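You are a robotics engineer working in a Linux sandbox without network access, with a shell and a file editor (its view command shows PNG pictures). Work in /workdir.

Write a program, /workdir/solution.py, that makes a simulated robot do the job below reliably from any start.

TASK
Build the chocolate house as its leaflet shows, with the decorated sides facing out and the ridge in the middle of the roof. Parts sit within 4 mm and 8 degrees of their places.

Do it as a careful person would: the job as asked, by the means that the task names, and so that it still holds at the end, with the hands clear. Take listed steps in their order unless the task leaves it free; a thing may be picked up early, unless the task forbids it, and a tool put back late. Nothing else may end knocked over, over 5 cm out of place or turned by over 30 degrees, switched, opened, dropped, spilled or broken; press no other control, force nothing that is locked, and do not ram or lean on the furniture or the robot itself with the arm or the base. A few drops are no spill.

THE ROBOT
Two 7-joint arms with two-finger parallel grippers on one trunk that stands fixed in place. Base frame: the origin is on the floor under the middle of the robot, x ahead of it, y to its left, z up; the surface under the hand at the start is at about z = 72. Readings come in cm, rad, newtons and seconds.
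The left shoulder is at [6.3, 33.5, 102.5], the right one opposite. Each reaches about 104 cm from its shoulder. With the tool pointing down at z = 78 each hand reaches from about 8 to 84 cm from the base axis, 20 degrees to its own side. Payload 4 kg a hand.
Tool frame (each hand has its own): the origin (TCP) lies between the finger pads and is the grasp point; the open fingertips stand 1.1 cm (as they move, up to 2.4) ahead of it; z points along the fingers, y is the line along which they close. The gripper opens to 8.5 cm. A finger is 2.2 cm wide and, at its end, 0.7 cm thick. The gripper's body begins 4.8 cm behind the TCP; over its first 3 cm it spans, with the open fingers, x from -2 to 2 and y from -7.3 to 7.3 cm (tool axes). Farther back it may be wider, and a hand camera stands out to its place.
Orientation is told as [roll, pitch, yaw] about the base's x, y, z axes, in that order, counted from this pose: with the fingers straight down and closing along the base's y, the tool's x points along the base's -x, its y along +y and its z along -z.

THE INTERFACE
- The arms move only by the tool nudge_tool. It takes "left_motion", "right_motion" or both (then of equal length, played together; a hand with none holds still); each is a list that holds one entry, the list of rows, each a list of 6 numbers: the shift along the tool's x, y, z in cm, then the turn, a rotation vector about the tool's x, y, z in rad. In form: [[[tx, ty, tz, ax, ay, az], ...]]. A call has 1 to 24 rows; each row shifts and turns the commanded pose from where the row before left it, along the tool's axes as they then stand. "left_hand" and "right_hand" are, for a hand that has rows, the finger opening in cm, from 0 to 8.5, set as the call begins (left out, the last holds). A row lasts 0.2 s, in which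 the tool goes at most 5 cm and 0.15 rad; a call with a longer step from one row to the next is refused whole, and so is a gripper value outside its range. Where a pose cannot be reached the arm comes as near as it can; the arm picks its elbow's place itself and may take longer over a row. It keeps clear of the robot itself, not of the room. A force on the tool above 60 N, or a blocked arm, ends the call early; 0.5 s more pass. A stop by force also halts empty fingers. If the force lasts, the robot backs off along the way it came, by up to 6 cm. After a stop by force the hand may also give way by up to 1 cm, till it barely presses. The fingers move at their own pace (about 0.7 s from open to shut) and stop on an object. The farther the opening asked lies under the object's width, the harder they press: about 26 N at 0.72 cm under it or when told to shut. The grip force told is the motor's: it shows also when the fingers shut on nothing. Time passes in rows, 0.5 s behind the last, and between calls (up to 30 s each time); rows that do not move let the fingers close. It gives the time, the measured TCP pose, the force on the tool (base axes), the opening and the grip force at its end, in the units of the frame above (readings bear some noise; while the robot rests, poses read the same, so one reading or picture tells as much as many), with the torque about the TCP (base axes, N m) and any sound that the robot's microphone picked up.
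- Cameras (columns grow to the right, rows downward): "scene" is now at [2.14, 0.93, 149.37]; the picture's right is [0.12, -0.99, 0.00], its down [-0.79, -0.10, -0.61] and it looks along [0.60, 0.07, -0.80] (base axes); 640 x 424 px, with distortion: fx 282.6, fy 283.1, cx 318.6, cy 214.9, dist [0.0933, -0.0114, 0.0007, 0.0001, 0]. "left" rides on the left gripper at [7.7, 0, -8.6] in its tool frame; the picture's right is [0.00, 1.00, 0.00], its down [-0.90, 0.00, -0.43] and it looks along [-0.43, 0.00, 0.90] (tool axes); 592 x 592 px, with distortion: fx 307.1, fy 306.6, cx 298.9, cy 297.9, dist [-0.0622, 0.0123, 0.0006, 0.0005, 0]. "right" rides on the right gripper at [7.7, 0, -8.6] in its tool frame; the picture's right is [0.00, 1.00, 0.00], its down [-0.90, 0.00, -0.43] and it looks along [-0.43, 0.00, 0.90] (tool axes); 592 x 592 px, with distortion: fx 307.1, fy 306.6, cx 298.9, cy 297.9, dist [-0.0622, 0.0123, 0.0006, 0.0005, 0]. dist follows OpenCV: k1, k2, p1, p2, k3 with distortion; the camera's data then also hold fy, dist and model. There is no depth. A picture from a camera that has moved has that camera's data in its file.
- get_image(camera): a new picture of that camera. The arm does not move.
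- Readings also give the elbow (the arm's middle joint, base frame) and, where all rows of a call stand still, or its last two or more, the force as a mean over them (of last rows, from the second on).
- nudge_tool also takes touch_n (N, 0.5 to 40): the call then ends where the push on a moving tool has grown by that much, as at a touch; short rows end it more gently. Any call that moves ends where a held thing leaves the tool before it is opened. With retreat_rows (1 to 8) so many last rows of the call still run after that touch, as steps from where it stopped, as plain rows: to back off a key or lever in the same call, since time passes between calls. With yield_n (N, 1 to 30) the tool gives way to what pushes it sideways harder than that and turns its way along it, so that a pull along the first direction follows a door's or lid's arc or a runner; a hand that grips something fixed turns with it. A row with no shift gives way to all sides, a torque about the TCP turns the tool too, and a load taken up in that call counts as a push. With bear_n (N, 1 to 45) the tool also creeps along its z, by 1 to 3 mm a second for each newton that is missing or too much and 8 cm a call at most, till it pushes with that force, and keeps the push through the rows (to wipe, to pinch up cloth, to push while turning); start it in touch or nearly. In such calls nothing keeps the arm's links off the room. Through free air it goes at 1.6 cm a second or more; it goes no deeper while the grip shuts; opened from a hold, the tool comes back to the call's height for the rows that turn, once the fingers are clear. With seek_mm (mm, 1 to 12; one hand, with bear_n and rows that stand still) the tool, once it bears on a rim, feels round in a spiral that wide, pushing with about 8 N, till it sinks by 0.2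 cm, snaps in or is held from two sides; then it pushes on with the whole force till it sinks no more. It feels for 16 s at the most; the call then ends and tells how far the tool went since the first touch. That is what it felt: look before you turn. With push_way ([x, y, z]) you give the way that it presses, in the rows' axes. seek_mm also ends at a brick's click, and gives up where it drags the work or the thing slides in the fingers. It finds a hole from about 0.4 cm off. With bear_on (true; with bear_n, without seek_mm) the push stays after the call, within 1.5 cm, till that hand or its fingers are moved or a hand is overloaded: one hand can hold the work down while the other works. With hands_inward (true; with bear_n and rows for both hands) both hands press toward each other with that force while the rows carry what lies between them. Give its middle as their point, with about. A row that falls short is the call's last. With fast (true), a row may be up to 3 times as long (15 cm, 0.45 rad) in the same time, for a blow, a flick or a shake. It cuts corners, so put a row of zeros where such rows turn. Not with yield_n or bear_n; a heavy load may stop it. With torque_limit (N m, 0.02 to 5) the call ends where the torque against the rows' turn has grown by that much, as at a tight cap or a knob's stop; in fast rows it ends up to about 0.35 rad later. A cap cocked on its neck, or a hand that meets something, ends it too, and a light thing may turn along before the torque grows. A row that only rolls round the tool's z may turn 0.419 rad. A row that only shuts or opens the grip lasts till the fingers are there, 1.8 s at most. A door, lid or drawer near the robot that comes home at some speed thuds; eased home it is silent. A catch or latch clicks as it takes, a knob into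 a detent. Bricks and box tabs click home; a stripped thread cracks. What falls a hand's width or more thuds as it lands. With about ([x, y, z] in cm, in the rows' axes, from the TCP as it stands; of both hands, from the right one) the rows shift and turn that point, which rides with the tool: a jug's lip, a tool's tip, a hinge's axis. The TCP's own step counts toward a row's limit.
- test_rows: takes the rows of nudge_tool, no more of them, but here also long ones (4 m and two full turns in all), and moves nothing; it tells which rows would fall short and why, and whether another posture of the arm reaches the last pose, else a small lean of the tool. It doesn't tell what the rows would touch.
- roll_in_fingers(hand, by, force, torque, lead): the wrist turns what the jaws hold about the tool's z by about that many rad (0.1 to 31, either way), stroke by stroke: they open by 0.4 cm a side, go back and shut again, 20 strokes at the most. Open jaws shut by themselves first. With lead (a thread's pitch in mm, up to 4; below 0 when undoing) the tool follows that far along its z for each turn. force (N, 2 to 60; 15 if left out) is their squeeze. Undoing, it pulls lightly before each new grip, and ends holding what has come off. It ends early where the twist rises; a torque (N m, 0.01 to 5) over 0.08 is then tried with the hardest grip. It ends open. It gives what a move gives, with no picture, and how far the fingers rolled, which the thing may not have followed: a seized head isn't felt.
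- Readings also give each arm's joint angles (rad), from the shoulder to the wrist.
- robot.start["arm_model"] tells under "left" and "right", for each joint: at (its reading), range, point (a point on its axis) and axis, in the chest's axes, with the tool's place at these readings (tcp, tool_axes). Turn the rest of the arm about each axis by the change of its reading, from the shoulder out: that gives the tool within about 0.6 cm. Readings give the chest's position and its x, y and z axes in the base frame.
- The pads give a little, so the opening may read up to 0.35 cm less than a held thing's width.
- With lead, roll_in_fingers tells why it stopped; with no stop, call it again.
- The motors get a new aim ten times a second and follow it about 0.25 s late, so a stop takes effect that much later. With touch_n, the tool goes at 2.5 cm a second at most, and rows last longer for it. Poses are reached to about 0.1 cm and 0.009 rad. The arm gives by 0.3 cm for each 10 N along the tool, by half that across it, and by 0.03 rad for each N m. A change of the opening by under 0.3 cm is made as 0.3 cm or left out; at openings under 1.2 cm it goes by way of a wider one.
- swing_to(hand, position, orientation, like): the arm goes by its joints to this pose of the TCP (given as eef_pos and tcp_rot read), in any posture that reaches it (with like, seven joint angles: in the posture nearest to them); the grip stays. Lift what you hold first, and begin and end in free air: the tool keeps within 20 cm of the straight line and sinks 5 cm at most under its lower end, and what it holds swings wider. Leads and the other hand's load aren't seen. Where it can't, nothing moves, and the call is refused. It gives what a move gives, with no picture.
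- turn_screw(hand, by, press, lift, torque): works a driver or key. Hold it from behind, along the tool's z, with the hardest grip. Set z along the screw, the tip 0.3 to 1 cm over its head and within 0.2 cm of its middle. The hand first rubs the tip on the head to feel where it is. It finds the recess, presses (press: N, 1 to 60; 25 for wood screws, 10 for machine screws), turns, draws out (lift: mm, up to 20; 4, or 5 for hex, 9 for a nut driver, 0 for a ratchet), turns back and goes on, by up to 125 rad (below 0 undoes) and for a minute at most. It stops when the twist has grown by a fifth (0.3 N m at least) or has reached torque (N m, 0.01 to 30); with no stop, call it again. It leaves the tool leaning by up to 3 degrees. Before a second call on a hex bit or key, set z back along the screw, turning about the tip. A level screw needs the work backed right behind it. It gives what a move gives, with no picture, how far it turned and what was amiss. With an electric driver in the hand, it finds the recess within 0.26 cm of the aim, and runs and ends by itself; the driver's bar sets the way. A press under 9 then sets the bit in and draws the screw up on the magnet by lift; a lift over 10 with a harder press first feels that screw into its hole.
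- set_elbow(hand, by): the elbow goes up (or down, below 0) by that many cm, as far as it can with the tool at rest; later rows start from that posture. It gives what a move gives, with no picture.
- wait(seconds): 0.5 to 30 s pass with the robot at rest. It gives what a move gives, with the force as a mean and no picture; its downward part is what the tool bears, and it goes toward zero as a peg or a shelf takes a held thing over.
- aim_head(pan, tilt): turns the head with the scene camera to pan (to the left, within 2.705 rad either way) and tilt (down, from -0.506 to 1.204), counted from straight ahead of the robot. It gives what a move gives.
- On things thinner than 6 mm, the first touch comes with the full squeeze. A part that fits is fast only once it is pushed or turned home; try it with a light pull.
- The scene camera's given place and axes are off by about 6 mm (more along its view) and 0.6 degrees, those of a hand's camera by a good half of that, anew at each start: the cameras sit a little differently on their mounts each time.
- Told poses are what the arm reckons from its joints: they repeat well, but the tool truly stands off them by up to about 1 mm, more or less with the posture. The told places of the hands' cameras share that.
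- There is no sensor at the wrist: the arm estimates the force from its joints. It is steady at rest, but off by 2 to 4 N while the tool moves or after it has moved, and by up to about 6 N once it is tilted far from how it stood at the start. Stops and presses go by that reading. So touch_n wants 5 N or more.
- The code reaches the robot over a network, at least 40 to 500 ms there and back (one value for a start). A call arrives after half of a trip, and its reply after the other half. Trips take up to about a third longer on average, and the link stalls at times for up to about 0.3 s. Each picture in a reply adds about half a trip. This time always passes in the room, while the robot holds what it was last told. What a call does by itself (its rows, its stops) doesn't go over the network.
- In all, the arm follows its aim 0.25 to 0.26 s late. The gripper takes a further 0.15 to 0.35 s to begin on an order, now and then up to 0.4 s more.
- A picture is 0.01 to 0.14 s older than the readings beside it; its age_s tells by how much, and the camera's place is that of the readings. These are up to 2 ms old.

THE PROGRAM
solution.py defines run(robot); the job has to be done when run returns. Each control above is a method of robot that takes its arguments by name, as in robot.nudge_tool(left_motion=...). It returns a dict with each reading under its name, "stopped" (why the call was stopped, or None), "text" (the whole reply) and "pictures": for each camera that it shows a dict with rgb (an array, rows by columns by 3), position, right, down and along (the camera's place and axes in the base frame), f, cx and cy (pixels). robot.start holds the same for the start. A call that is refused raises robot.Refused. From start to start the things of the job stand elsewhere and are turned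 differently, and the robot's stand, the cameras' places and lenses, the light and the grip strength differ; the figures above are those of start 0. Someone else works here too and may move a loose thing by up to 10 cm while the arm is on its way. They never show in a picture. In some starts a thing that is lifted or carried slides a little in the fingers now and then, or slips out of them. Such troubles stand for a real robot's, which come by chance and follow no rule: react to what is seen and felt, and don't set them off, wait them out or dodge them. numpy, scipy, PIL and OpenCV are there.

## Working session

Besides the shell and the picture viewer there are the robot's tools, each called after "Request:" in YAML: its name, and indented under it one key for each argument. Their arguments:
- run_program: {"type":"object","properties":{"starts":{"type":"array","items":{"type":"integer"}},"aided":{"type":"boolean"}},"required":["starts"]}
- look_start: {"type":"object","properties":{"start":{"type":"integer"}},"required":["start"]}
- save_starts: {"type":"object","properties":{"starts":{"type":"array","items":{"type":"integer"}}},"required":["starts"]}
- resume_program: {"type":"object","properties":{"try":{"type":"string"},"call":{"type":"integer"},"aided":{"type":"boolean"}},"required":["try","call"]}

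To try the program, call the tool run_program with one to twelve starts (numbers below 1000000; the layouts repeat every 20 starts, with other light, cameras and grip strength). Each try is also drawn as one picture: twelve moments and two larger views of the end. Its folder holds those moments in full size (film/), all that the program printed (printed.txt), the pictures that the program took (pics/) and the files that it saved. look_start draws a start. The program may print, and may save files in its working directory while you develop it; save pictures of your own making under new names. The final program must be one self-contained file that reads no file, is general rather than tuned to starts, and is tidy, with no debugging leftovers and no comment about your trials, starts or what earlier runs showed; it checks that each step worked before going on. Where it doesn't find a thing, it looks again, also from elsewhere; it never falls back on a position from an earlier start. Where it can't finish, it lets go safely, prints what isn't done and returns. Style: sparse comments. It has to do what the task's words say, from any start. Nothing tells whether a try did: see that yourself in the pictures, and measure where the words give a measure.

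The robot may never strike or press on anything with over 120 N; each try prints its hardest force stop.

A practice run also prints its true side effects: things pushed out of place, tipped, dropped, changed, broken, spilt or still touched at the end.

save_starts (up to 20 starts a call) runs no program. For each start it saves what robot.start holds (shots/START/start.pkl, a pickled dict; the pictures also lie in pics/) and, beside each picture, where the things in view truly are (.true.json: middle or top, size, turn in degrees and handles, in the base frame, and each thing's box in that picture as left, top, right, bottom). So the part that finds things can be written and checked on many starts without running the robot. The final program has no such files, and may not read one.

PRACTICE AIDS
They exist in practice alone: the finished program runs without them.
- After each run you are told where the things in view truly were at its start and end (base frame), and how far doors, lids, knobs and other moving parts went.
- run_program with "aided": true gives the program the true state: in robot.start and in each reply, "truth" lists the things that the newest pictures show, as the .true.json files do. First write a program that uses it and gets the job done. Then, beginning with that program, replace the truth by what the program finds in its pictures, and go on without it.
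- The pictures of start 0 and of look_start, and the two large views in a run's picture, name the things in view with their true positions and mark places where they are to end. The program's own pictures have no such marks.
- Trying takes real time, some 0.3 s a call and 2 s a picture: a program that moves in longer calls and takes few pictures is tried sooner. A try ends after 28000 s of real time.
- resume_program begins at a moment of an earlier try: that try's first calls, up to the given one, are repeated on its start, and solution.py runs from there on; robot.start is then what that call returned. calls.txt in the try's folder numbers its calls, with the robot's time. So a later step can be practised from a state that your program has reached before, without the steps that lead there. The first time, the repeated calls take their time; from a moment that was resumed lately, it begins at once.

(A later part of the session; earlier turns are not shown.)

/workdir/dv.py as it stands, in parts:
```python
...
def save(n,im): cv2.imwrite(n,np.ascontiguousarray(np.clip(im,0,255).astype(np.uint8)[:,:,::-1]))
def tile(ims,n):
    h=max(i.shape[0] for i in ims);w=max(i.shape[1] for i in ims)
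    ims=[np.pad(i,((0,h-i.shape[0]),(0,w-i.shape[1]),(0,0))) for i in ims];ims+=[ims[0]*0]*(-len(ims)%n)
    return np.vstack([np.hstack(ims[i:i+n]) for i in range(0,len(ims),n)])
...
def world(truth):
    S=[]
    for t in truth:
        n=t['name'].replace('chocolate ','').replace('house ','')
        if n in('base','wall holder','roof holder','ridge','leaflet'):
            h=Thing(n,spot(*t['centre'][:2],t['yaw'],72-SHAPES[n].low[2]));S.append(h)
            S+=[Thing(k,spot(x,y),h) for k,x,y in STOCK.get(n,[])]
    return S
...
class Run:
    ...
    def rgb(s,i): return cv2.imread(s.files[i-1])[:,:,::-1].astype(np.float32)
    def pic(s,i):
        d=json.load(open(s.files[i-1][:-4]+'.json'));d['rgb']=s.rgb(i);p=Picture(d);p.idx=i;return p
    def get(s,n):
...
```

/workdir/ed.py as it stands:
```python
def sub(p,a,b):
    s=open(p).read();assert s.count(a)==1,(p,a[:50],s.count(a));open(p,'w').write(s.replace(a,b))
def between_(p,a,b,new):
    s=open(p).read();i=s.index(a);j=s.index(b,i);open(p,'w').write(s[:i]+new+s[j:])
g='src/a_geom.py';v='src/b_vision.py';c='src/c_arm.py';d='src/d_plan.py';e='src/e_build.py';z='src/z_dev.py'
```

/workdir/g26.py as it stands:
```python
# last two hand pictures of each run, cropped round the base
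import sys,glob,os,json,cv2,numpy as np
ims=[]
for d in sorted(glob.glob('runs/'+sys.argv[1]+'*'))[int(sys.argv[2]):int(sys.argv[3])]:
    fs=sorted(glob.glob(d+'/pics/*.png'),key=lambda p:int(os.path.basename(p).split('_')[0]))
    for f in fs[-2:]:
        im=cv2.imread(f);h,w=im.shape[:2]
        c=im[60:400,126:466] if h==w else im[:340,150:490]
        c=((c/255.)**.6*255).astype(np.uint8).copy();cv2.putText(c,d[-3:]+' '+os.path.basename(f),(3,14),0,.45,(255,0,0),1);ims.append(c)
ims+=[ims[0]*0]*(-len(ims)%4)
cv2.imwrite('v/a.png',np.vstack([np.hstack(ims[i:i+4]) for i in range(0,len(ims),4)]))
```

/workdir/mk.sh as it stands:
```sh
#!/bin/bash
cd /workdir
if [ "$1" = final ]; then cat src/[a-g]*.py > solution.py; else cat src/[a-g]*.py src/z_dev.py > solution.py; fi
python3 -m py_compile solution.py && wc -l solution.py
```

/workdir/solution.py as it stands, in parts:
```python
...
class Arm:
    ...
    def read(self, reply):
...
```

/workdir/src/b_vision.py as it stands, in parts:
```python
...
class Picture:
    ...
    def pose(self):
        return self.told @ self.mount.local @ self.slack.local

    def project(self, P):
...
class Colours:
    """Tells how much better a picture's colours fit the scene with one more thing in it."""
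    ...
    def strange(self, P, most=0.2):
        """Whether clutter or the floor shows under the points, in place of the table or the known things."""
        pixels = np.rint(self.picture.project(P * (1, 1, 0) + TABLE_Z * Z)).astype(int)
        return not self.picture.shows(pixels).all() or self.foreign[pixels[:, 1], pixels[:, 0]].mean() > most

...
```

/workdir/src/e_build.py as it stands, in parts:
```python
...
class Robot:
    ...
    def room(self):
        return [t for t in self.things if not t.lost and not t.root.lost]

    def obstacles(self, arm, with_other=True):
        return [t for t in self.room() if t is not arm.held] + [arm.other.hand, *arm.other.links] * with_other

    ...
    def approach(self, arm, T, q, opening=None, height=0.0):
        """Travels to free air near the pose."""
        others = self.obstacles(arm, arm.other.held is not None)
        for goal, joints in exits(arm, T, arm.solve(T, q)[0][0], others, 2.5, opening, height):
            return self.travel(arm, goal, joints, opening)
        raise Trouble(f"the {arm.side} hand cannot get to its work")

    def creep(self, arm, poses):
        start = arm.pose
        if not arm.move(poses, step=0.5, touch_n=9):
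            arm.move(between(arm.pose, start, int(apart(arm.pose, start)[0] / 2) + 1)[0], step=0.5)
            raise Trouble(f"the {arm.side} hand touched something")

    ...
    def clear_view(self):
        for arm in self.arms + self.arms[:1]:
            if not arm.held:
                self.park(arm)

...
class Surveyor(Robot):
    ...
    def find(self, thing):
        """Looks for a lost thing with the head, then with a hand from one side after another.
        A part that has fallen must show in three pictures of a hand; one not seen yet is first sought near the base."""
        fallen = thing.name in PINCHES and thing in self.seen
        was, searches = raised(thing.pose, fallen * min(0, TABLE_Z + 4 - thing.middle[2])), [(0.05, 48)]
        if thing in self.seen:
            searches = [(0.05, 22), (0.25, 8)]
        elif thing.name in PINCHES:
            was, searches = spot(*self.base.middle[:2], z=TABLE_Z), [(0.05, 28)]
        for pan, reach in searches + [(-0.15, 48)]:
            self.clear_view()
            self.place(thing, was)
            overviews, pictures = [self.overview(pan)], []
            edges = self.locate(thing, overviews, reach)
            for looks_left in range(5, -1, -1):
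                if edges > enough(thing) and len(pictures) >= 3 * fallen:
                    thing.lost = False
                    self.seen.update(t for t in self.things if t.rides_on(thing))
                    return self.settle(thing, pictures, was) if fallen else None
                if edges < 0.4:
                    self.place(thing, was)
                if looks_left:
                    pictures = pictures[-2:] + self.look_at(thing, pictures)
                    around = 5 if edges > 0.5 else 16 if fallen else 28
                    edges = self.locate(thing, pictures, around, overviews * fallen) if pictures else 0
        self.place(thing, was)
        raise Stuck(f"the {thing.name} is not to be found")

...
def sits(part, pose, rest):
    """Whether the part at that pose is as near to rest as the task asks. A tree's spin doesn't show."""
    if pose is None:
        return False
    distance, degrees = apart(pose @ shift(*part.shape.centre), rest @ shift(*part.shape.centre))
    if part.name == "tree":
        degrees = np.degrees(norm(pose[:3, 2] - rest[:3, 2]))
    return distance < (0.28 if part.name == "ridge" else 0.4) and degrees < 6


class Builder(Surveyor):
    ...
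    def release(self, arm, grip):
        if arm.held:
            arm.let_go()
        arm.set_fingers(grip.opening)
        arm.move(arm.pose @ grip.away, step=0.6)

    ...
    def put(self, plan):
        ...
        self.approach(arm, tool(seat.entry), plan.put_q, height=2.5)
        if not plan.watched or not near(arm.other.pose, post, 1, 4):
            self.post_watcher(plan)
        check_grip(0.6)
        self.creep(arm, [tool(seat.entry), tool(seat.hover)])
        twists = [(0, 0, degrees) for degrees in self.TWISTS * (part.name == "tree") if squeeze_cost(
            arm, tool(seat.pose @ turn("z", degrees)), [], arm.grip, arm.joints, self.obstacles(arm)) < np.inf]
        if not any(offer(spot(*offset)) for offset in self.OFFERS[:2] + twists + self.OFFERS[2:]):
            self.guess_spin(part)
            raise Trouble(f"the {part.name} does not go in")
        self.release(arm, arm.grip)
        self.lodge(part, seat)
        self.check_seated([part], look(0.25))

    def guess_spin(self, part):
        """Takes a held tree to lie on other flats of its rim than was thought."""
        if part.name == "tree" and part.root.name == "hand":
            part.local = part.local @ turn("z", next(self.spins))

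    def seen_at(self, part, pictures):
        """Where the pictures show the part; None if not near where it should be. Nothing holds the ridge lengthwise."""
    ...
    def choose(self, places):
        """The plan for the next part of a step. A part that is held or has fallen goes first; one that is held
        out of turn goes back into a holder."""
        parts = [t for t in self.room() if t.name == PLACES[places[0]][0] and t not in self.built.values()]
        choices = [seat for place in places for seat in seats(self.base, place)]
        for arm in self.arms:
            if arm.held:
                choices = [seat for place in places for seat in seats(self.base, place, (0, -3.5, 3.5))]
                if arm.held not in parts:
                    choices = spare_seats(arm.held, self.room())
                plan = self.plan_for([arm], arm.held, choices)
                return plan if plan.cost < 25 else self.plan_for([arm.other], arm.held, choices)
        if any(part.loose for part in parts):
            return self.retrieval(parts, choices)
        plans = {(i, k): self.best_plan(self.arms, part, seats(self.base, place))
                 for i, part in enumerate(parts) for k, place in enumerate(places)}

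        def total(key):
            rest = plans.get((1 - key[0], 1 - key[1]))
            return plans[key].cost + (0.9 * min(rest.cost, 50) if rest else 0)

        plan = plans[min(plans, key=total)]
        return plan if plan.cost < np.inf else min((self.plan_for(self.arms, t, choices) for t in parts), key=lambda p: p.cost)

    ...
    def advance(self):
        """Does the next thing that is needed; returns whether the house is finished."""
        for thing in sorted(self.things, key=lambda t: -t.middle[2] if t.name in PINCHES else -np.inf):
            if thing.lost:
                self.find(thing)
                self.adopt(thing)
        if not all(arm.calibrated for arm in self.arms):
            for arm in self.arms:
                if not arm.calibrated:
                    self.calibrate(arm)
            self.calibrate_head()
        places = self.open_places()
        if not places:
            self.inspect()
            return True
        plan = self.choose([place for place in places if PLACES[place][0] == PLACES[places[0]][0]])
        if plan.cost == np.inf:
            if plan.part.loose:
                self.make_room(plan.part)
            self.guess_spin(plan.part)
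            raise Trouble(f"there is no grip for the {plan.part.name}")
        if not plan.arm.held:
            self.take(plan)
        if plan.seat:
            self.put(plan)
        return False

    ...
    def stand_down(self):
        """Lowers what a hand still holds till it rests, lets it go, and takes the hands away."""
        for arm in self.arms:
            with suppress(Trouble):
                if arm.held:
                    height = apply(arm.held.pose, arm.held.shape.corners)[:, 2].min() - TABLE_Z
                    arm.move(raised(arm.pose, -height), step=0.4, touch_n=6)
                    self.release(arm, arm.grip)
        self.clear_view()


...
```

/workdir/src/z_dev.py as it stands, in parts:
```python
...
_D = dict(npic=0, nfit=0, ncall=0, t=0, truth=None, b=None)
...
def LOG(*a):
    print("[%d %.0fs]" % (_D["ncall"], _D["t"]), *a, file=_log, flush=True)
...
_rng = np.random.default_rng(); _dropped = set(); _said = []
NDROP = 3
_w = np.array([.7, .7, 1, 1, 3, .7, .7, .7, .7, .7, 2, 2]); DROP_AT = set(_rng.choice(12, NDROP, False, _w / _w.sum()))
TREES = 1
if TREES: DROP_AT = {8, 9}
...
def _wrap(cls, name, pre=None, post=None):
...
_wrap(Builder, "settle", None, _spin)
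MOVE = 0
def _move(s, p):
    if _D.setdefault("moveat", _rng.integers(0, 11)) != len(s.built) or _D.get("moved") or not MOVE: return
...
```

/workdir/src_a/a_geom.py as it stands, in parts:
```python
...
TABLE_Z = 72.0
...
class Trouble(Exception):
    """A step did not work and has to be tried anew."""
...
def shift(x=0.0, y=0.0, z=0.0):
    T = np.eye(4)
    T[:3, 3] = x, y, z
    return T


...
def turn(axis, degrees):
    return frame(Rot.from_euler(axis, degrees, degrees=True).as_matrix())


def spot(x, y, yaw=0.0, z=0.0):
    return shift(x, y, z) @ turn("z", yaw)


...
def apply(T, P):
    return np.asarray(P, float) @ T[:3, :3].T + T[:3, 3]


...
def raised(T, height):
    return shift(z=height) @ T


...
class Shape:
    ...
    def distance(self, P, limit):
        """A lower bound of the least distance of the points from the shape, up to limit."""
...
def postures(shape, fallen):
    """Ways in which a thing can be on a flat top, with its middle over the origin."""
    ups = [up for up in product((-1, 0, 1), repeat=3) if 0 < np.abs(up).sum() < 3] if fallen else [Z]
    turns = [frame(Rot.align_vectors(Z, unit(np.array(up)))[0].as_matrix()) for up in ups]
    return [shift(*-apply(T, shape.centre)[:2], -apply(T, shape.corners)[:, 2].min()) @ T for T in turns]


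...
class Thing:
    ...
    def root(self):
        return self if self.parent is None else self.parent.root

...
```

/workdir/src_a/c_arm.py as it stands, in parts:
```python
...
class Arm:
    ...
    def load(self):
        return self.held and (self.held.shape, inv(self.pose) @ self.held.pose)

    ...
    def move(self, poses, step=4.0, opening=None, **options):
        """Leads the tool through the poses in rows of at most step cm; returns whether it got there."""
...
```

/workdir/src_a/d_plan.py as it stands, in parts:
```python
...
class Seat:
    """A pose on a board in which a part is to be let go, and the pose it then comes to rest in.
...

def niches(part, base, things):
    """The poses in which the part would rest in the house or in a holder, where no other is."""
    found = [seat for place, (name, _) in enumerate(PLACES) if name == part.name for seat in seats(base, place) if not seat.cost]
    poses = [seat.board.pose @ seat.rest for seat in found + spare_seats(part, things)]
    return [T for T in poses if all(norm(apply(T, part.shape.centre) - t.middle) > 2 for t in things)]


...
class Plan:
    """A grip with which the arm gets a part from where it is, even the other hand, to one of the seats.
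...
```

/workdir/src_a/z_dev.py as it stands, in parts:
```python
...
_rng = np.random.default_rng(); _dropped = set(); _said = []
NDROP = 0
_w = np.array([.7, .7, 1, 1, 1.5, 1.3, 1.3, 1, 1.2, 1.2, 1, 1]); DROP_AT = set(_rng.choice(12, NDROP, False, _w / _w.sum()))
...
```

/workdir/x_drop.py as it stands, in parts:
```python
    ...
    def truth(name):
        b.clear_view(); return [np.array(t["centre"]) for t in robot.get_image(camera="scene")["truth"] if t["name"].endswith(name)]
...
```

```bash
cd /workdir && cat > e1.py <<'E'
from ed import *
sub(e,'''    def guess_spin(self, part):
        """Takes a held tree to lie on other flats of its rim than was thought."""
        if part.name == "tree" and part.root.name == "hand":
            part.local = part.local @ turn("z", next(self.spins))

''','''    def lay_down(self, arm):
        """Lowers the held part till it rests, on a free spot of the table if the arm gets to one, and lets it go."""
        part = arm.held
        plan = Plan(arm, part, table_seats(part, self.base, self.obstacles(arm, False), self.outset), self.room())
        with suppress(Trouble):
            if plan.cost < np.inf:
                above = plan.seat.entry @ inv(arm.load[1])
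                self.approach(arm, above, plan.put_q, height=2.5)
                self.creep(arm, above)
        if arm.held:
            arm.move(raised(arm.pose, TABLE_Z - apply(part.pose, part.shape.corners)[:, 2].min()), step=0.3, touch_n=6)
            self.release(arm, arm.grip)
            part.lost = True

''')
sub(e,'''            self.guess_spin(part)
''','''            if part.name == "tree":
                part.local = part.local @ turn("z", next(self.spins))
''')
sub(e,'''            self.guess_spin(plan.part)
''','''            for arm in self.arms:
                if arm.held:
                    self.lay_down(arm)
''')
between_(e,'''        """Lowers what a hand still holds till it rests''','''        self.clear_view()


def run''','''        """Lays down what a hand still holds, and takes the hands away."""
        for arm in self.arms:
            with suppress(Trouble):
                if arm.held:
                    self.lay_down(arm)
''')
sub(d,'''def niches(part, base, things):''','''def table_seats(part, base, things, view):
    """The poses in which the part would lie flat on the freest spots round the base where the view shows bare table."""
    def merit(P):
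        return min(t.shape.distance(apply(inv(t.pose), P[None] + Z), 13) for t in things) - 0.15 * norm(P - base.middle)

    square = np.array(list(product(range(-10, 11, 2), range(-10, 11, 2), [0])))
    spots = base.middle * (1, 1, 0) + list(product(range(-18, 16, 3), range(-36, 37, 3), [TABLE_Z]))
    spots = sorted((P for P in spots if not view.strange(P + square, 0.1)), key=merit)[::-3][:6]
    flat = sorted(postures(part.shape, True), key=lambda T: apply(T, part.shape.centre)[2])[:8 if part.name == "tree" else 2]
    poses = [inv(base.pose) @ shift(*P) @ turn("z", yaw) @ T for P in spots for yaw in range(0, 360, 30) for T in flat]
    return [Seat(base, T, T, slotted=False, cost=3 * k / len(poses)) for k, T in enumerate(poses)]


def niches(part, base, things):''')
E
python3 e1.py && cat > g82.py <<'E'
from dv import *
ims=[]
for name,n in (('050_start2077',1440),('051_start2013',None)):
    R=Run('/workdir/runs/'+name)
    if n is None: n=[k for k,(t,_) in R.snaps.items() if t=='choose' and k>1140][0]
    k=R.get(n);b=k['b'];arm=[a for a in b.arms if a.held][0]
    i=[j+1 for j,f in enumerate(R.files) if 'scene' in f][5]
    p=R.pic(i);p.mount=b.head
    view=Colours(p,world(R.truth[i]))
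    t=time.time();S=table_seats(arm.held,b.base,b.obstacles(arm,False),view);t1=time.time()
    plan=Plan(arm,arm.held,S,b.room());print(name,len(S),t1-t,time.time()-t1,plan.cost,plan.seat.pose[:3,3],plan.put_q)
    im=np.ascontiguousarray(p.rgb.astype(np.uint8))
    for s in S[::len(S)//6]: cv2.circle(im,tuple(p.project(apply(s.pose,arm.held.shape.centre)).astype(int).tolist()),2,(255,0,0),-1)
    cv2.circle(im,tuple(p.project(apply(plan.seat.pose,arm.held.shape.centre)).astype(int).tolist()),4,(0,0,255),1)
    ims.append(im)
save('v/a.png',tile(ims,2))
E
OMP_NUM_THREADS=1 python3 g82.py
```

```text
050_start2077 576 0.09231138229370117 0.10349416732788086 2.0230162911577936 [ 68.58 -11.68  73.8 ] [0.83 1.2  0.03 0.87 0.58 0.89 2.03]
051_start2013 576 0.061308860778808594 0.13221049308776855 4.776097674648158 [ 67.94 -14.48  73.8 ] [ 0.42  1.18 -0.14  0.94 -0.4   0.76  0.81]
```

View /workdir/v/a.png

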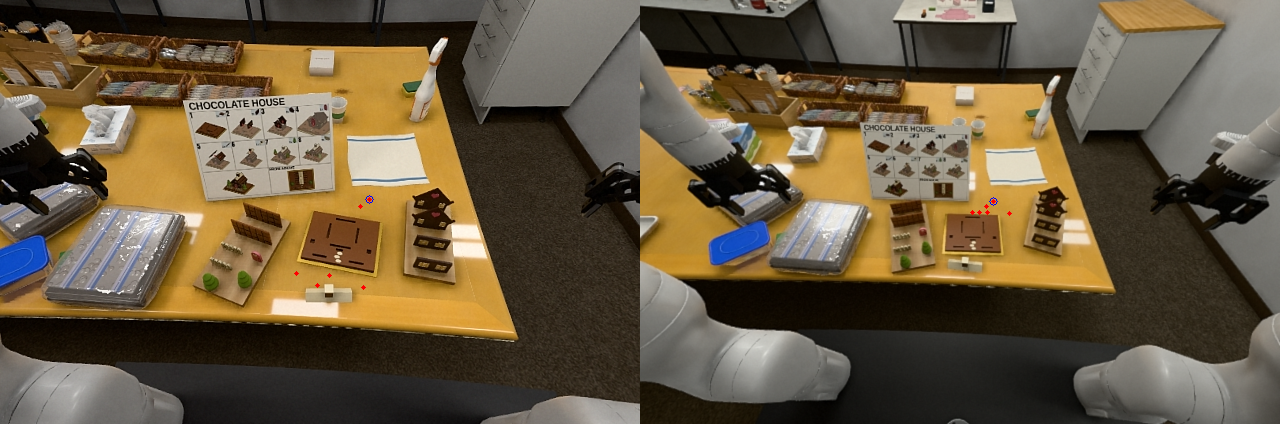

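```bash
cd /workdir && cat > e1.py <<'E'
from ed import *
between_(d,'def table_seats','def niches','''def table_seats(part, base, things, view):
    """Poses for the part, the flatter the better, on the freest spots round the base where the view shows bare table."""
    def crowding(P):
        return 0.15 * norm(P - base.middle) + 13 - min(t.shape.distance(apply(inv(t.pose), P[None] + Z), 13) for t in things)

    square = np.array(list(product(range(-10, 11, 2), range(-10, 11, 2), [0])))
    spots = base.middle * (1, 1, 0) + list(product(range(-18, 16, 3), range(-36, 37, 3), [TABLE_Z]))
    spots = sorted((P for P in spots if not view.strange(P + square, 0.1)), key=crowding)[:18:3]
    return [Seat(base, inv(base.pose) @ spot(*P[:2], yaw, TABLE_Z) @ T, None, slotted=False,
                 cost=rank / 2 + 2 * apply(T, part.shape.centre)[2])
            for T in postures(part.shape, True) for rank, P in enumerate(spots) for yaw in range(0, 360, 30)]


''')
sub(z,'TREES = 1','TREES = 0')
sub(z,'NDROP = 3','NDROP = 0')
sub(z,'''MOVE = 0
''','''LAY = {int(_rng.choice([8, 9])), *_rng.choice([0, 2, 3, 4, 5, 6, 7, 10], 2, False)}
def _lay(s, p):
    if len(s.built) in LAY:
        LAY.discard(len(s.built)); print("[%d] LAY" % _D["ncall"], p.part.name, end="; "); LOG("LAY"); s.lay_down(p.arm); raise Trouble("laid")
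_wrap(Builder, "put", _lay)
MOVE = 0
''')
E
python3 e1.py && ./mk.sh && OMP_NUM_THREADS=1 python3 g82.py
```

```text
2332 solution.py
050_start2077 1296 0.11028742790222168 0.1853022575378418 5.5865579578244615 [ 68.58 -11.68  73.8 ] [0.83 1.2  0.03 0.87 0.58 0.89 2.03]
051_start2013 1296 0.07862114906311035 0.21522116661071777 8.053181007981493 [ 67.94 -14.48  73.8 ] [ 0.42  1.18 -0.14  0.94 -0.4   0.76  0.81]
```

Request:
run_program:
  starts: [2013,2004,2007,2018,2030]
  aided: true

```text
start 2013: the program ran to its end; ended at 1384 s after 532 calls; force stops 0; side effects: none; picture: runs/052_start2013/film.png
truly, at the start (base frame, cm): chocolate house base middle [51.5, -3.1, 72.8], turned -89.0 degrees; chocolate gable middle [67.3, -34.9, 78.0], turned -107.0 degrees; chocolate gable middle [60.6, -32.9, 78.0], turned -107.0 degrees; chocolate wall middle [53.9, -30.9, 75.6], turned -107.0 degrees; chocolate wall middle [47.2, -28.9, 75.6], turned -107.0 degrees; chocolate door middle [49.2, 15.7, 75.3], turned -76.0 degrees; chocolate tree middle [42.4, 13.5, 76.4], turned -76.0 degrees; chocolate tree middle [36.9, 20.1, 76.4], turned -76.0 degrees; chocolate fence middle [47.2, 23.4, 74.7], turned -76.0 degrees; chocolate fence middle [42.2, 22.1, 74.7], turned -76.0 degrees; chocolate roof slab middle [60.3, 23.5, 76.2], turned -76.0 degrees; chocolate roof slab middle [54.0, 21.9, 76.2], turned -76.0 degrees; chocolate ridge middle [38.0, -0.4, 74.2], turned 176.0 degrees; wall holder middle [57.3, -31.9, 72.8], turned -107.0 degrees; roof holder middle [49.4, 20.7, 72.8], turned -76.0 degrees; chocolate house leaflet middle [77.1, 19.8, 85.3], turned -89.0 degrees
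truly, at the end (base frame, cm): chocolate house base middle [51.5, -3.0, 72.8], turned -89.0 degrees; chocolate gable middle [48.8, -3.1, 78.0], turned -89.0 degrees; chocolate wall middle [53.6, -7.2, 75.6], turned 1.0 degrees; chocolate door middle [47.7, -3.1, 75.3], turned -89.0 degrees; chocolate tree middle [49.0, -11.3, 76.4], turned 91.0 degrees; chocolate tree middle [48.8, 5.1, 76.4], turned 1.0 degrees; chocolate fence middle [44.5, 2.0, 74.7], turned 91.0 degrees; chocolate fence middle [44.7, -8.3, 74.7], turned -89.0 degrees; chocolate roof slab middle [53.6, -5.6, 80.7], turned 1.0 degrees; chocolate roof slab middle [53.4, -0.4, 80.7], turned -179.0 degrees; chocolate ridge middle [53.5, -3.0, 84.8], turned -89.0 degrees; wide stock bag middle [47.0, 51.0, 76.0], turned 86.0 degrees; green tea sachet middle [45.6, 66.9, 72.3], turned 111.0 degrees; tub lid middle [42.1, 75.5, 77.4], turned 127.0 degrees; wall holder middle [57.4, -31.9, 72.8], turned -107.0 degrees; food tub middle [42.1, 75.5, 74.6], turned 127.0 degrees
[127] LAY gable; [134] advance: laid
[166] slid gable [-0.05 -0.03  0.03] [-0.6  1.3  3.2]
[229] LAY roof slab; .[367] LAY tree; .DEV built 12 calls 532 pics 191 sim 1384s real 1649s cpu 405s

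start 2004: the program ran to its end; ended at 1297 s after 531 calls; force stops 0; side effects: none; picture: runs/052_start2004/film.png
truly, at the start (base frame, cm): chocolate house base middle [61.6, 3.1, 72.8], turned 4.0 degrees; chocolate gable middle [77.3, -16.7, 78.0], turned -90.0 degrees; chocolate gable middle [70.3, -16.7, 78.0], turned -90.0 degrees; chocolate wall middle [63.3, -16.6, 75.6], turned -90.0 degrees; chocolate wall middle [56.3, -16.6, 75.6], turned -90.0 degrees; chocolate door middle [51.8, 19.7, 75.3], turned -92.0 degrees; chocolate tree middle [44.7, 19.5, 76.4], turned -92.0 degrees; chocolate tree middle [41.3, 27.3, 76.4], turned -92.0 degrees; chocolate fence middle [52.1, 27.7, 74.7], turned -92.0 degrees; chocolate fence middle [46.9, 27.9, 74.7], turned -92.0 degrees; chocolate roof slab middle [64.6, 24.2, 76.2], turned -92.0 degrees; chocolate roof slab middle [58.1, 24.4, 76.2], turned -92.0 degrees; chocolate ridge middle [42.5, 8.5, 74.2], turned -36.0 degrees; roof holder middle [53.4, 24.5, 72.8], turned -92.0 degrees; wall holder middle [66.8, -16.7, 72.8], turned -90.0 degrees; wide stock bag middle [52.0, 61.0, 76.0], turned 86.0 degrees
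truly, at the end (base frame, cm): chocolate house base middle [61.6, 3.1, 72.8], turned 4.0 degrees; chocolate gable middle [61.2, 9.7, 78.0], turned -176.0 degrees; chocolate gable middle [61.8, 0.4, 78.0], turned 4.0 degrees; chocolate wall middle [57.3, 4.8, 75.6], turned -86.0 degrees; chocolate door middle [61.8, -0.7, 75.3], turned 4.0 degrees; chocolate tree middle [70.0, 1.0, 76.4], turned -176.0 degrees; chocolate tree middle [53.6, 0.0, 76.4], turned 94.0 degrees; chocolate fence middle [67.3, -3.4, 74.7], turned -176.0 degrees; chocolate fence middle [56.9, -4.2, 74.7], turned -176.0 degrees; chocolate roof slab middle [64.0, 5.3, 80.7], turned 94.0 degrees; chocolate roof slab middle [58.9, 4.8, 80.7], turned -86.0 degrees; chocolate ridge middle [61.5, 5.0, 84.8], turned 4.0 degrees; wide stock bag middle [52.0, 65.2, 75.9]; roof holder middle [53.4, 24.5, 72.8], turned -91.0 degrees
[118] LAY gable; [124] advance: laid
[152] slid gable [-0.02  0.2  -0.04] [ 0.2 -1.6 -4.2]
[216] LAY roof slab; .[243] take: the roof slab is not where it was
REVIEW lost roof slab; [277] slid roof slab [ 0.23 -0.06 -0.25] [-0.   0.2 -0. ]
[383] LAY tree; [390] advance: laid
DEV built 12 calls 531 pics 189 sim 1297s real 1589s cpu 427s

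start 2007: the program ran to its end; ended at 1338 s after 503 calls; force stops 0; side effects: none; picture: runs/052_start2007/film.png
truly, at the start (base frame, cm): chocolate house base middle [50.7, -5.7, 72.8], turned -93.0 degrees; chocolate gable middle [60.2, -37.5, 78.0], turned -109.0 degrees; chocolate gable middle [53.5, -35.3, 78.0], turned -109.0 degrees; chocolate wall middle [46.9, -33.1, 75.6], turned -109.0 degrees; chocolate wall middle [40.3, -30.8, 75.6], turned -109.0 degrees; chocolate door middle [46.1, 13.2, 75.3], turned -84.0 degrees; chocolate tree middle [39.1, 12.1, 76.4], turned -84.0 degrees; chocolate tree middle [34.6, 19.3, 76.4], turned -84.0 degrees; chocolate fence middle [45.3, 21.1, 74.7], turned -84.0 degrees; chocolate fence middle [40.1, 20.6, 74.7], turned -84.0 degrees; chocolate roof slab middle [58.2, 19.2, 76.2], turned -84.0 degrees; chocolate roof slab middle [51.8, 18.5, 76.2], turned -84.0 degrees; chocolate ridge middle [33.4, -14.0, 74.2], turned -16.0 degrees; roof holder middle [47.0, 18.1, 72.8], turned -84.0 degrees; wall holder middle [50.2, -34.2, 72.8], turned -109.0 degrees; chocolate house leaflet middle [78.5, 16.8, 85.3], turned -96.0 degrees
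truly, at the end (base frame, cm): chocolate house base middle [50.6, -5.7, 72.8], turned -93.0 degrees; chocolate gable middle [47.9, -5.6, 78.0], turned -93.0 degrees; chocolate gable middle [57.3, -6.1, 78.0], turned 87.0 degrees; chocolate wall middle [52.4, -10.0, 75.6], turned -3.0 degrees; chocolate door middle [46.8, -5.5, 75.3], turned -93.0 degrees; chocolate tree middle [48.5, 2.6, 76.4], turned -3.0 degrees; chocolate tree middle [47.6, -13.8, 76.4], turned 87.0 degrees; chocolate fence middle [44.0, -0.1, 74.7], turned 87.0 degrees; chocolate fence middle [43.5, -10.6, 74.7], turned -93.0 degrees; chocolate roof slab middle [52.5, -8.4, 80.7], turned -3.0 degrees; chocolate roof slab middle [52.8, -3.2, 80.7], turned 177.0 degrees; chocolate ridge middle [52.5, -5.8, 84.8], turned 87.0 degrees; wide stock bag middle [42.0, 51.0, 76.0], turned 86.0 degrees; wall holder middle [50.2, -34.2, 72.8], turned -109.0 degrees; green tea sachet middle [40.5, 66.9, 72.3], turned 111.0 degrees; tub lid middle [37.0, 75.5, 77.4], turned 127.0 degrees
[45] LAY wall; [52] advance: laid
[250] LAY roof slab; .[344] LAY tree; .[487] slid fence [-0.02  0.04 -0.02] [-0.  -4.6  0. ]
DEV built 12 calls 503 pics 172 sim 1338s real 1555s cpu 376s

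start 2018: the program ran to its end; ended at 1346 s after 490 calls; force stops 0; side effects: none; picture: runs/052_start2018/film.png
truly, at the start (base frame, cm): chocolate house base middle [48.8, 0.1, 72.8], turned -77.0 degrees; chocolate gable middle [59.6, -29.3, 78.0], turned -95.0 degrees; chocolate gable middle [52.6, -28.7, 78.0], turned -95.0 degrees; chocolate wall middle [45.6, -28.1, 75.6], turned -95.0 degrees; chocolate wall middle [38.7, -27.5, 75.6], turned -95.0 degrees; chocolate door middle [43.0, 20.1, 75.3], turned -95.0 degrees; chocolate tree middle [35.8, 20.4, 76.4], turned -95.0 degrees; chocolate tree middle [32.9, 28.4, 76.4], turned -95.0 degrees; chocolate fence middle [43.7, 28.1, 74.7], turned -95.0 degrees; chocolate fence middle [38.5, 28.5, 74.7], turned -95.0 degrees; chocolate roof slab middle [56.0, 23.7, 76.2], turned -95.0 degrees; chocolate roof slab middle [49.5, 24.3, 76.2], turned -95.0 degrees; chocolate ridge middle [32.0, -4.8, 74.2], turned -1.0 degrees; roof holder middle [44.8, 24.7, 72.8], turned -95.0 degrees; chocolate house leaflet middle [77.8, 21.5, 85.3], turned -82.0 degrees; wall holder middle [49.1, -28.4, 72.8], turned -95.0 degrees
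truly, at the end (base frame, cm): chocolate house base middle [48.8, 0.1, 72.8], turned -77.0 degrees; chocolate gable middle [46.2, -0.5, 78.0], turned -77.0 degrees; chocolate gable middle [55.4, 1.6, 78.0], turned 103.0 degrees; chocolate wall middle [51.7, -3.5, 75.6], turned 13.0 degrees; chocolate door middle [45.1, -0.7, 75.3], turned -77.0 degrees; chocolate tree middle [48.2, -8.4, 76.4], turned -167.0 degrees; chocolate tree middle [44.4, 7.6, 76.4], turned 13.0 degrees; chocolate fence middle [40.9, 3.6, 74.7], turned 103.0 degrees; chocolate fence middle [43.3, -6.5, 74.7], turned 103.0 degrees; chocolate roof slab middle [50.3, 3.1, 80.7], turned -167.0 degrees; chocolate roof slab middle [51.4, -1.9, 80.7], turned 13.0 degrees; chocolate ridge middle [50.9, 0.6, 84.8], turned -77.0 degrees; wide stock bag middle [42.0, 56.0, 76.0], turned 86.0 degrees; wall holder middle [49.1, -28.4, 72.8], turned -95.0 degrees; roof holder middle [44.8, 24.7, 72.8], turned -95.0 degrees; green tea sachet middle [40.5, 71.9, 72.3], turned 111.0 degrees
[96] LAY gable; [103] advance: laid
[133] slid gable [-0.03  0.07  0.05] [ 0.3  0.1 -3.5]
[234] slid roof slab [-0.02 -0.07  0.37] [-0.  -0.6 -0. ]
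[290] slid ridge [-0.02  0.    0.42] [-0.   0.4 -0.1]
[313] LAY tree; .[403] LAY fence; .DEV built 12 calls 490 pics 170 sim 1346s real 1549s cpu 371s

start 2030: the program ran to its end; ended at 1292 s after 474 calls; force stops 0; side effects: none; picture: runs/052_start2030/film.png
truly, at the start (base frame, cm): chocolate house base middle [58.9, 9.2, 72.8], turned -105.0 degrees; chocolate gable middle [63.9, -15.0, 78.0], turned -96.0 degrees; chocolate gable middle [57.0, -14.2, 78.0], turned -96.0 degrees; chocolate wall middle [50.0, -13.5, 75.6], turned -96.0 degrees; chocolate wall middle [43.0, -12.7, 75.6], turned -96.0 degrees; chocolate door middle [54.7, 27.5, 75.3], turned -89.0 degrees; chocolate tree middle [47.6, 27.0, 76.4], turned -89.0 degrees; chocolate tree middle [43.7, 34.6, 76.4], turned -89.0 degrees; chocolate fence middle [54.5, 35.5, 74.7], turned -89.0 degrees; chocolate fence middle [49.3, 35.4, 74.7], turned -89.0 degrees; chocolate roof slab middle [67.2, 32.6, 76.2], turned -89.0 degrees; chocolate roof slab middle [60.7, 32.5, 76.2], turned -89.0 degrees; chocolate ridge middle [41.6, 14.5, 74.2], turned -16.0 degrees; wall holder middle [53.5, -13.9, 72.8], turned -96.0 degrees; roof holder middle [56.0, 32.4, 72.8], turned -89.0 degrees; wide stock bag middle [52.0, 66.0, 76.0], turned 86.0 degrees
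truly, at the end (base frame, cm): chocolate house base middle [58.9, 9.2, 72.8], turned -105.0 degrees; chocolate gable middle [56.3, 9.9, 78.0], turned -105.0 degrees; chocolate gable middle [65.4, 7.5, 78.0], turned 75.0 degrees; chocolate wall middle [59.8, 4.7, 75.6], turned -14.0 degrees; chocolate door middle [55.2, 10.2, 75.3], turned -105.0 degrees; chocolate tree middle [58.5, 17.8, 76.4], turned 166.0 degrees; chocolate tree middle [54.4, 1.9, 76.4], turned 165.0 degrees; chocolate fence middle [53.6, 16.0, 74.7], turned -105.0 degrees; chocolate fence middle [51.0, 6.0, 74.7], turned -105.0 degrees; chocolate roof slab middle [60.3, 6.2, 80.7], turned -15.0 degrees; chocolate roof slab middle [61.6, 11.2, 80.7], turned 165.0 degrees; chocolate ridge middle [60.9, 8.7, 84.8], turned 75.0 degrees; wide stock bag middle [52.0, 66.0, 76.0], turned 86.0 degrees; roof holder middle [56.0, 32.4, 72.8], turned -89.0 degrees
[181] LAY roof slab; [188] advance: laid
[238] LAY roof slab; .[352] LAY tree; .DEV built 12 calls 474 pics 166 sim 1292s real 1494s cpu 357s
```

```bash
cd /workdir && python3 g26.py 052 0 5 && python3 - <<'E'
from ed import *
sub(z,'LAY = {int(_rng.choice([8, 9])), *_rng.choice([0, 2, 3, 4, 5, 6, 7, 10], 2, False)}','LAY = set()')
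E
./mk.sh final && cp solution.py final_v12.py && rm -rf src_v12 && cp -r src src_v12 && diff final_v11.py final_v12.py; awk 'length>130' solution.py | wc -l; python3 -m pyflakes solution.py 2>&1 | head
```

```text
2155 solution.py
643a644,660
> def decor_in_front(pictures, part, scene):
>     """Whether the pictures show the part's windows or heart on its model's front, and a plain face on its back."""
>     shape, vote = part.shape, 0
>     x, z = np.meshgrid(*np.linspace(shape.low, shape.high, 40).T[::2])
>     for picture in pictures:
>         facing = unit(apply(inv(part.pose), picture.pose[:3, 3]) - shape.centre)[1]
>         ghost = Thing(part.name, part.pose @ turn("z", 180 * (facing > 0)))
>         pixels = picture.project(apply(ghost.pose, np.stack([x, np.full_like(x, -0.3), z], -1))).reshape(-1, 2)
>         index, _, material, normal = picture.meets([ghost] + [t for t in scene if t is not part], picture.rays(pixels))
>         face, plain = (index == 0) & (normal @ ghost.pose[:3, 1] < -0.9) & picture.shows(pixels), material == shape.materials[0]
>         decor, ground = (tone(picture.sample(pixels[None])[0, face & chosen]) for chosen in (~plain, plain))
>         if min(len(decor), len(ground)) > 5:
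>             contrast = norm(np.median(decor, 0) - np.median(ground, 0))
>             vote -= facing * len(decor) * np.clip(np.log(contrast / 2.5 + 1e-6), -1, 1)
>     return vote >= 0
> 
> 
710,712c727,732
<         """Explains away the clutter that an earlier view from the same place shows alike."""
<         if near(self.picture.told, earlier.picture.told, 0.3, 0.3):
<             self.plain += 0.1 * (earlier.bare & (norm(self.tones - earlier.tones, axis=-1) < 1))
---
>         """Explains away the clutter that an earlier view from about the same place shows alike."""
>         if norm(self.eye - earlier.eye) < 5:
>             rays = self.picture.rays(np.dstack(np.indices(self.bare.shape)[::-1])).reshape(self.tones.shape)
>             pixels = earlier.picture.project(self.eye + rays * self.depth.clip(0, 300)[..., None]).astype(np.float32)
>             before = cv2.remap(np.dstack([earlier.tones, earlier.bare]), pixels, None, cv2.INTER_LINEAR)
>             self.plain += 0.1 * before[..., 3] * (norm(self.tones - before[..., :3], axis=-1) < 1)
749,751c769,781
< def scan(views, bodies, groups, sway):
<     """The poses at which the bodies best explain the colours, with their scores. The search begins with the groups
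<     of like-turned poses and then lets the best of them sway by about so much."""
---
> def leaders(found, shape, count, others, degrees=0):
>     """The best of the (score, pose) pairs that differ by so many degrees, and the next best that lie elsewhere."""
>     best, centre = [], shift(*shape.centre)
>     for score, T in sorted(found, key=lambda f: -f[0]):
>         alike = degrees if len(best) < count else 360
>         if len(best) < count + others and not any(near(T @ centre, B @ centre, 4, alike) for _, B in best):
>             best.append((score, T))
>     return best
> 
> 
> def scan(views, bodies, groups, sway, others):
>     """The poses at which the bodies best explain the colours, and so many at other places, with their scores. The search
>     begins with the groups of like-turned poses and then lets the best of them sway by about so much."""
760,765c790,791
<     centre, best, rng = bodies[0][0].centre, [], np.random.default_rng(0)
<     for _, T in sorted(found, key=lambda f: -f[0]):
<         if len(best) < 10 and not any(near(T @ shift(*centre), B @ shift(*centre), 4, 40) for B in best):
<             best.append(T)
<     found = []
<     for T in best:
---
>     shape, swayed, rng = bodies[0][0], [], np.random.default_rng(0)
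>     for _, T in leaders(found, shape, 10, others, 40):
769c795
<                 pivot = shift(*apply(T, centre))
---
>                 pivot = shift(*apply(T, shape.centre))
773,774c799,801
<         found.append((scores.max(), T))
<     return sorted(found, key=lambda f: -f[0])
---
>         swayed.append((scores.max(), T))
>     return swayed
> 
1074a1102,1114
> def table_seats(part, base, things, view):
>     """Poses for the part, the flatter the better, on the freest spots round the base where the view shows bare table."""
>     def crowding(P):
>         return 0.15 * norm(P - base.middle) + 13 - min(t.shape.distance(apply(inv(t.pose), P[None] + Z), 13) for t in things)
> 
>     square = np.array(list(product(range(-10, 11, 2), range(-10, 11, 2), [0])))
>     spots = base.middle * (1, 1, 0) + list(product(range(-18, 16, 3), range(-36, 37, 3), [TABLE_Z]))
>     spots = sorted((P for P in spots if not view.strange(P + square, 0.1)), key=crowding)[:18:3]
>     return [Seat(base, inv(base.pose) @ spot(*P[:2], yaw, TABLE_Z) @ T, None, slotted=False,
>                  cost=rank / 2 + 2 * apply(T, part.shape.centre)[2])
>             for T in postures(part.shape, True) for rank, P in enumerate(spots) for yaw in range(0, 360, 30)]
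> 
> 
1504c1544
<     def locate(self, thing, pictures, reach):
---
>     def locate(self, thing, pictures, reach, overviews=()):
1506c1546
<         Returns the share of its edges that show there."""
---
>         Returns the share of its edges that show there. Of the overviews, only the colours count."""
1522c1562,1563
<         views, bodies = [Colours(p, scene) for p in pictures], [(t.shape, inv(was) @ t.pose) for t in group]
---
>         views = [Colours(p, scene) for p in (*overviews, *pictures)]
>         bodies = [(t.shape, inv(was) @ t.pose) for t in group]
1542,1543c1583,1585
<         found = [f for f in scan(views, bodies, groups + [T[None] for T in rests], sway) if not doubles(f[1])]
<         likely = [T for score, T in found[:6] if score > max(0 if dropped else 8, 0.6 * found[0][0])]
---
>         found = [f for f in scan(views, bodies, groups + [T[None] for T in rests], sway, 4 * dropped) if not doubles(f[1])]
>         found = leaders(found, thing.shape, 6, 3 * dropped)
>         likely = [T for score, T in found if score > (max(0, 0.4 * found[0][0]) if dropped else max(8, 0.6 * found[0][0]))]
1569c1611,1612
<             edges, pictures = self.locate(thing, [self.overview(pan)], reach), []
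---
>             overviews, pictures = [self.overview(pan)], []
>             edges = self.locate(thing, overviews, reach)
1579c1622,1623
<                     edges = self.locate(thing, pictures, 5 if edges > 0.5 else 16 if fallen else 28) if pictures else 0
---
>                     around = 5 if edges > 0.5 else 16 if fallen else 28
>                     edges = self.locate(thing, pictures, around, overviews * fallen) if pictures else 0
1597,1601c1641,1645
<         if part.name == "roof slab":
<             if not grooves_in_front(pictures, part, self.room()):
<                 part.set_down(part.pose @ flipped(part.name, "z"))
<             if part.pose[:3, 0] @ was[:3, 0] < 0:
<                 part.set_down(part.pose @ flipped(part.name, "y"))
---
>         faces_right = grooves_in_front if part.name == "roof slab" else decor_in_front
>         if part.name not in SYMMETRY and not faces_right(pictures, part, self.room()):
>             part.set_down(part.pose @ flipped(part.name, "z"))
>         if part.name == "roof slab" and part.pose[:3, 0] @ was[:3, 0] < 0:
>             part.set_down(part.pose @ flipped(part.name, "y"))
1741,1742c1785,1786
<     # A tree can spin unseen in the fingers by whole flats of its rim; these steps try each, the nearest first.
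<     SPINS = (18, -36, 54, -72, 36)
---
>     # A tree can spin unseen in the fingers. The spins step through the flats of its rim, the twists lie between them.
>     SPINS, TWISTS = (18, -36, 54, -72, 36), (3.6, -3.6, 7.2, -7.2)
1899c1943,1945
<         if not any(offer(spot(*offset)) for offset in self.OFFERS):
---
>         twists = [(0, 0, degrees) for degrees in self.TWISTS * (part.name == "tree") if squeeze_cost(
>             arm, tool(seat.pose @ turn("z", degrees)), [], arm.grip, arm.joints, self.obstacles(arm)) < np.inf]
>         if not any(offer(spot(*offset)) for offset in self.OFFERS[:2] + twists + self.OFFERS[2:]):
1906a1953,1966
>     def lay_down(self, arm):
>         """Lowers the held part till it rests, on a free spot of the table if the arm gets to one, and lets it go."""
>         part = arm.held
>         plan = Plan(arm, part, table_seats(part, self.base, self.obstacles(arm, False), self.outset), self.room())
>         with suppress(Trouble):
>             if plan.cost < np.inf:
>                 above = plan.seat.entry @ inv(arm.load[1])
>                 self.approach(arm, above, plan.put_q, height=2.5)
>                 self.creep(arm, above)
>         if arm.held:
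>             arm.move(raised(arm.pose, TABLE_Z - apply(part.pose, part.shape.corners)[:, 2].min()), step=0.3, touch_n=6)
>             self.release(arm, arm.grip)
>             part.lost = True
> 
2045a2106,2108
>             for arm in self.arms:
>                 if arm.held:
>                     self.lay_down(arm)
2076c2139
<         """Lowers what a hand still holds till it rests, lets it go, and takes the hands away."""
---
>         """Lays down what a hand still holds, and takes the hands away."""
2080,2082c2143
<                     height = apply(arm.held.pose, arm.held.shape.corners)[:, 2].min() - TABLE_Z
<                     arm.move(raised(arm.pose, -height), step=0.4, touch_n=6)
<                     self.release(arm, arm.grip)
---
>                     self.lay_down(arm)
2
python3.13: No module named pyflakes
```

View /workdir/v/a.png

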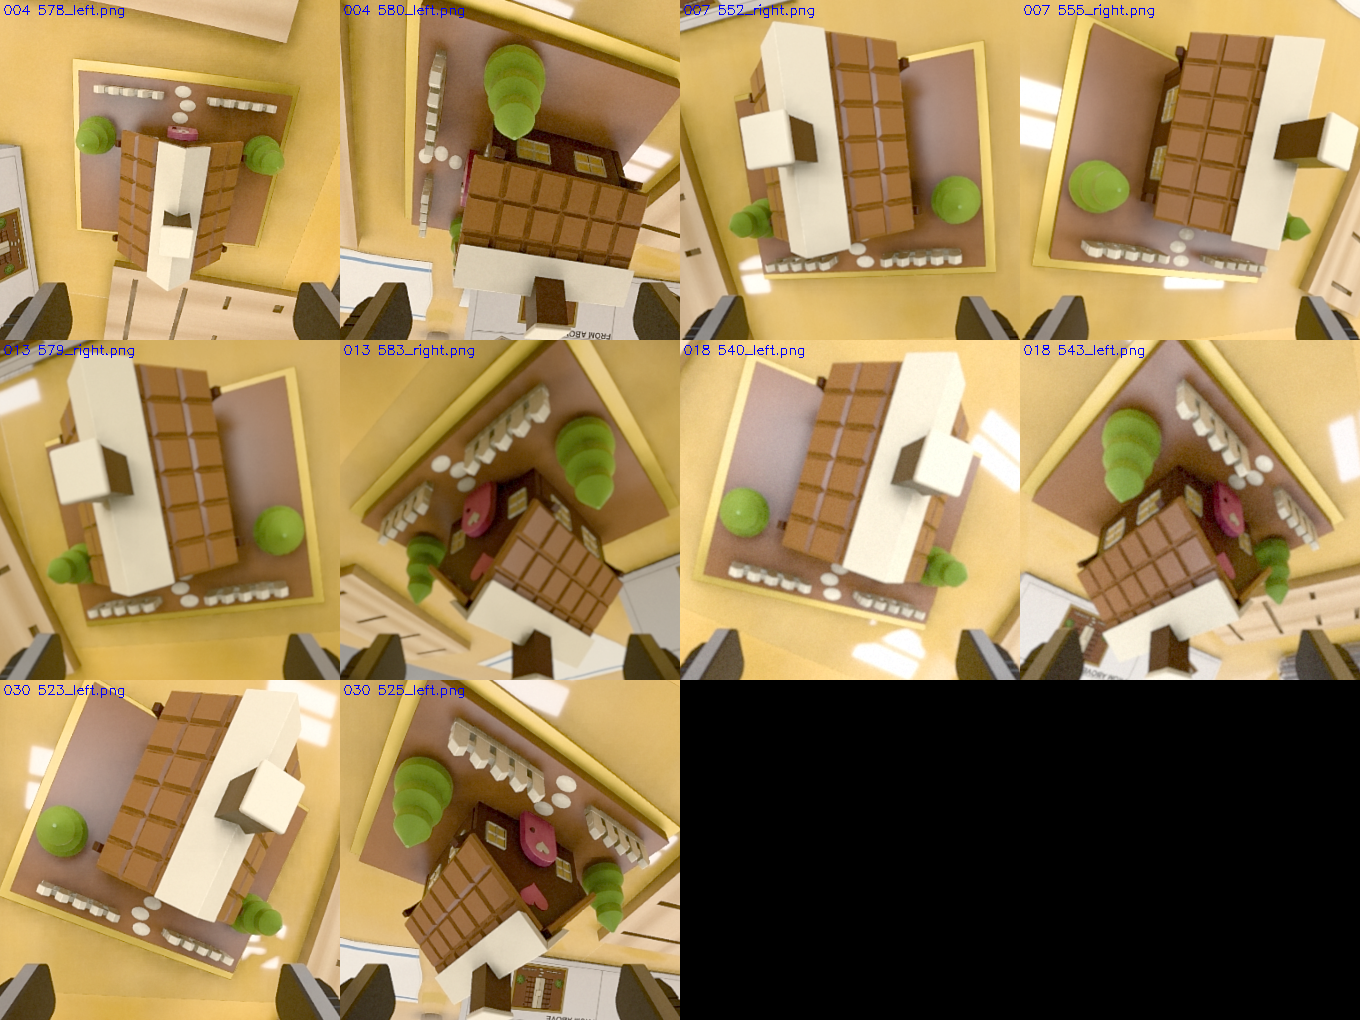

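```bash
cd /workdir && python3 - <<'E'
from ed import *
sub(e,'''            if plan.cost < np.inf:
                above = plan.seat.entry''','''            if plan.cost < np.inf and plan.seat:
                above = plan.seat.entry''')
import re
s=open(v).read(); open(v,'w').write(s.rstrip('\n')+'\n\n')
E
./mk.sh final && cp solution.py final_v12.py && rm -rf src_v12 && cp -r src src_v12; python3 - <<'E'
import re
s=open('/workdir/solution.py').read()
print(len(re.findall(r'\n\n\n\n',s)), [l for l in s.split('\n') if 'print(' in l or 'open(' in l or 'truth' in l or 'DEV' in l])
E
```

```text
2155 solution.py
0 ['        print(f"Not finished: {cause}. Not in place: {\', \'.join(missing) or \'none that is known\'}.")']
```

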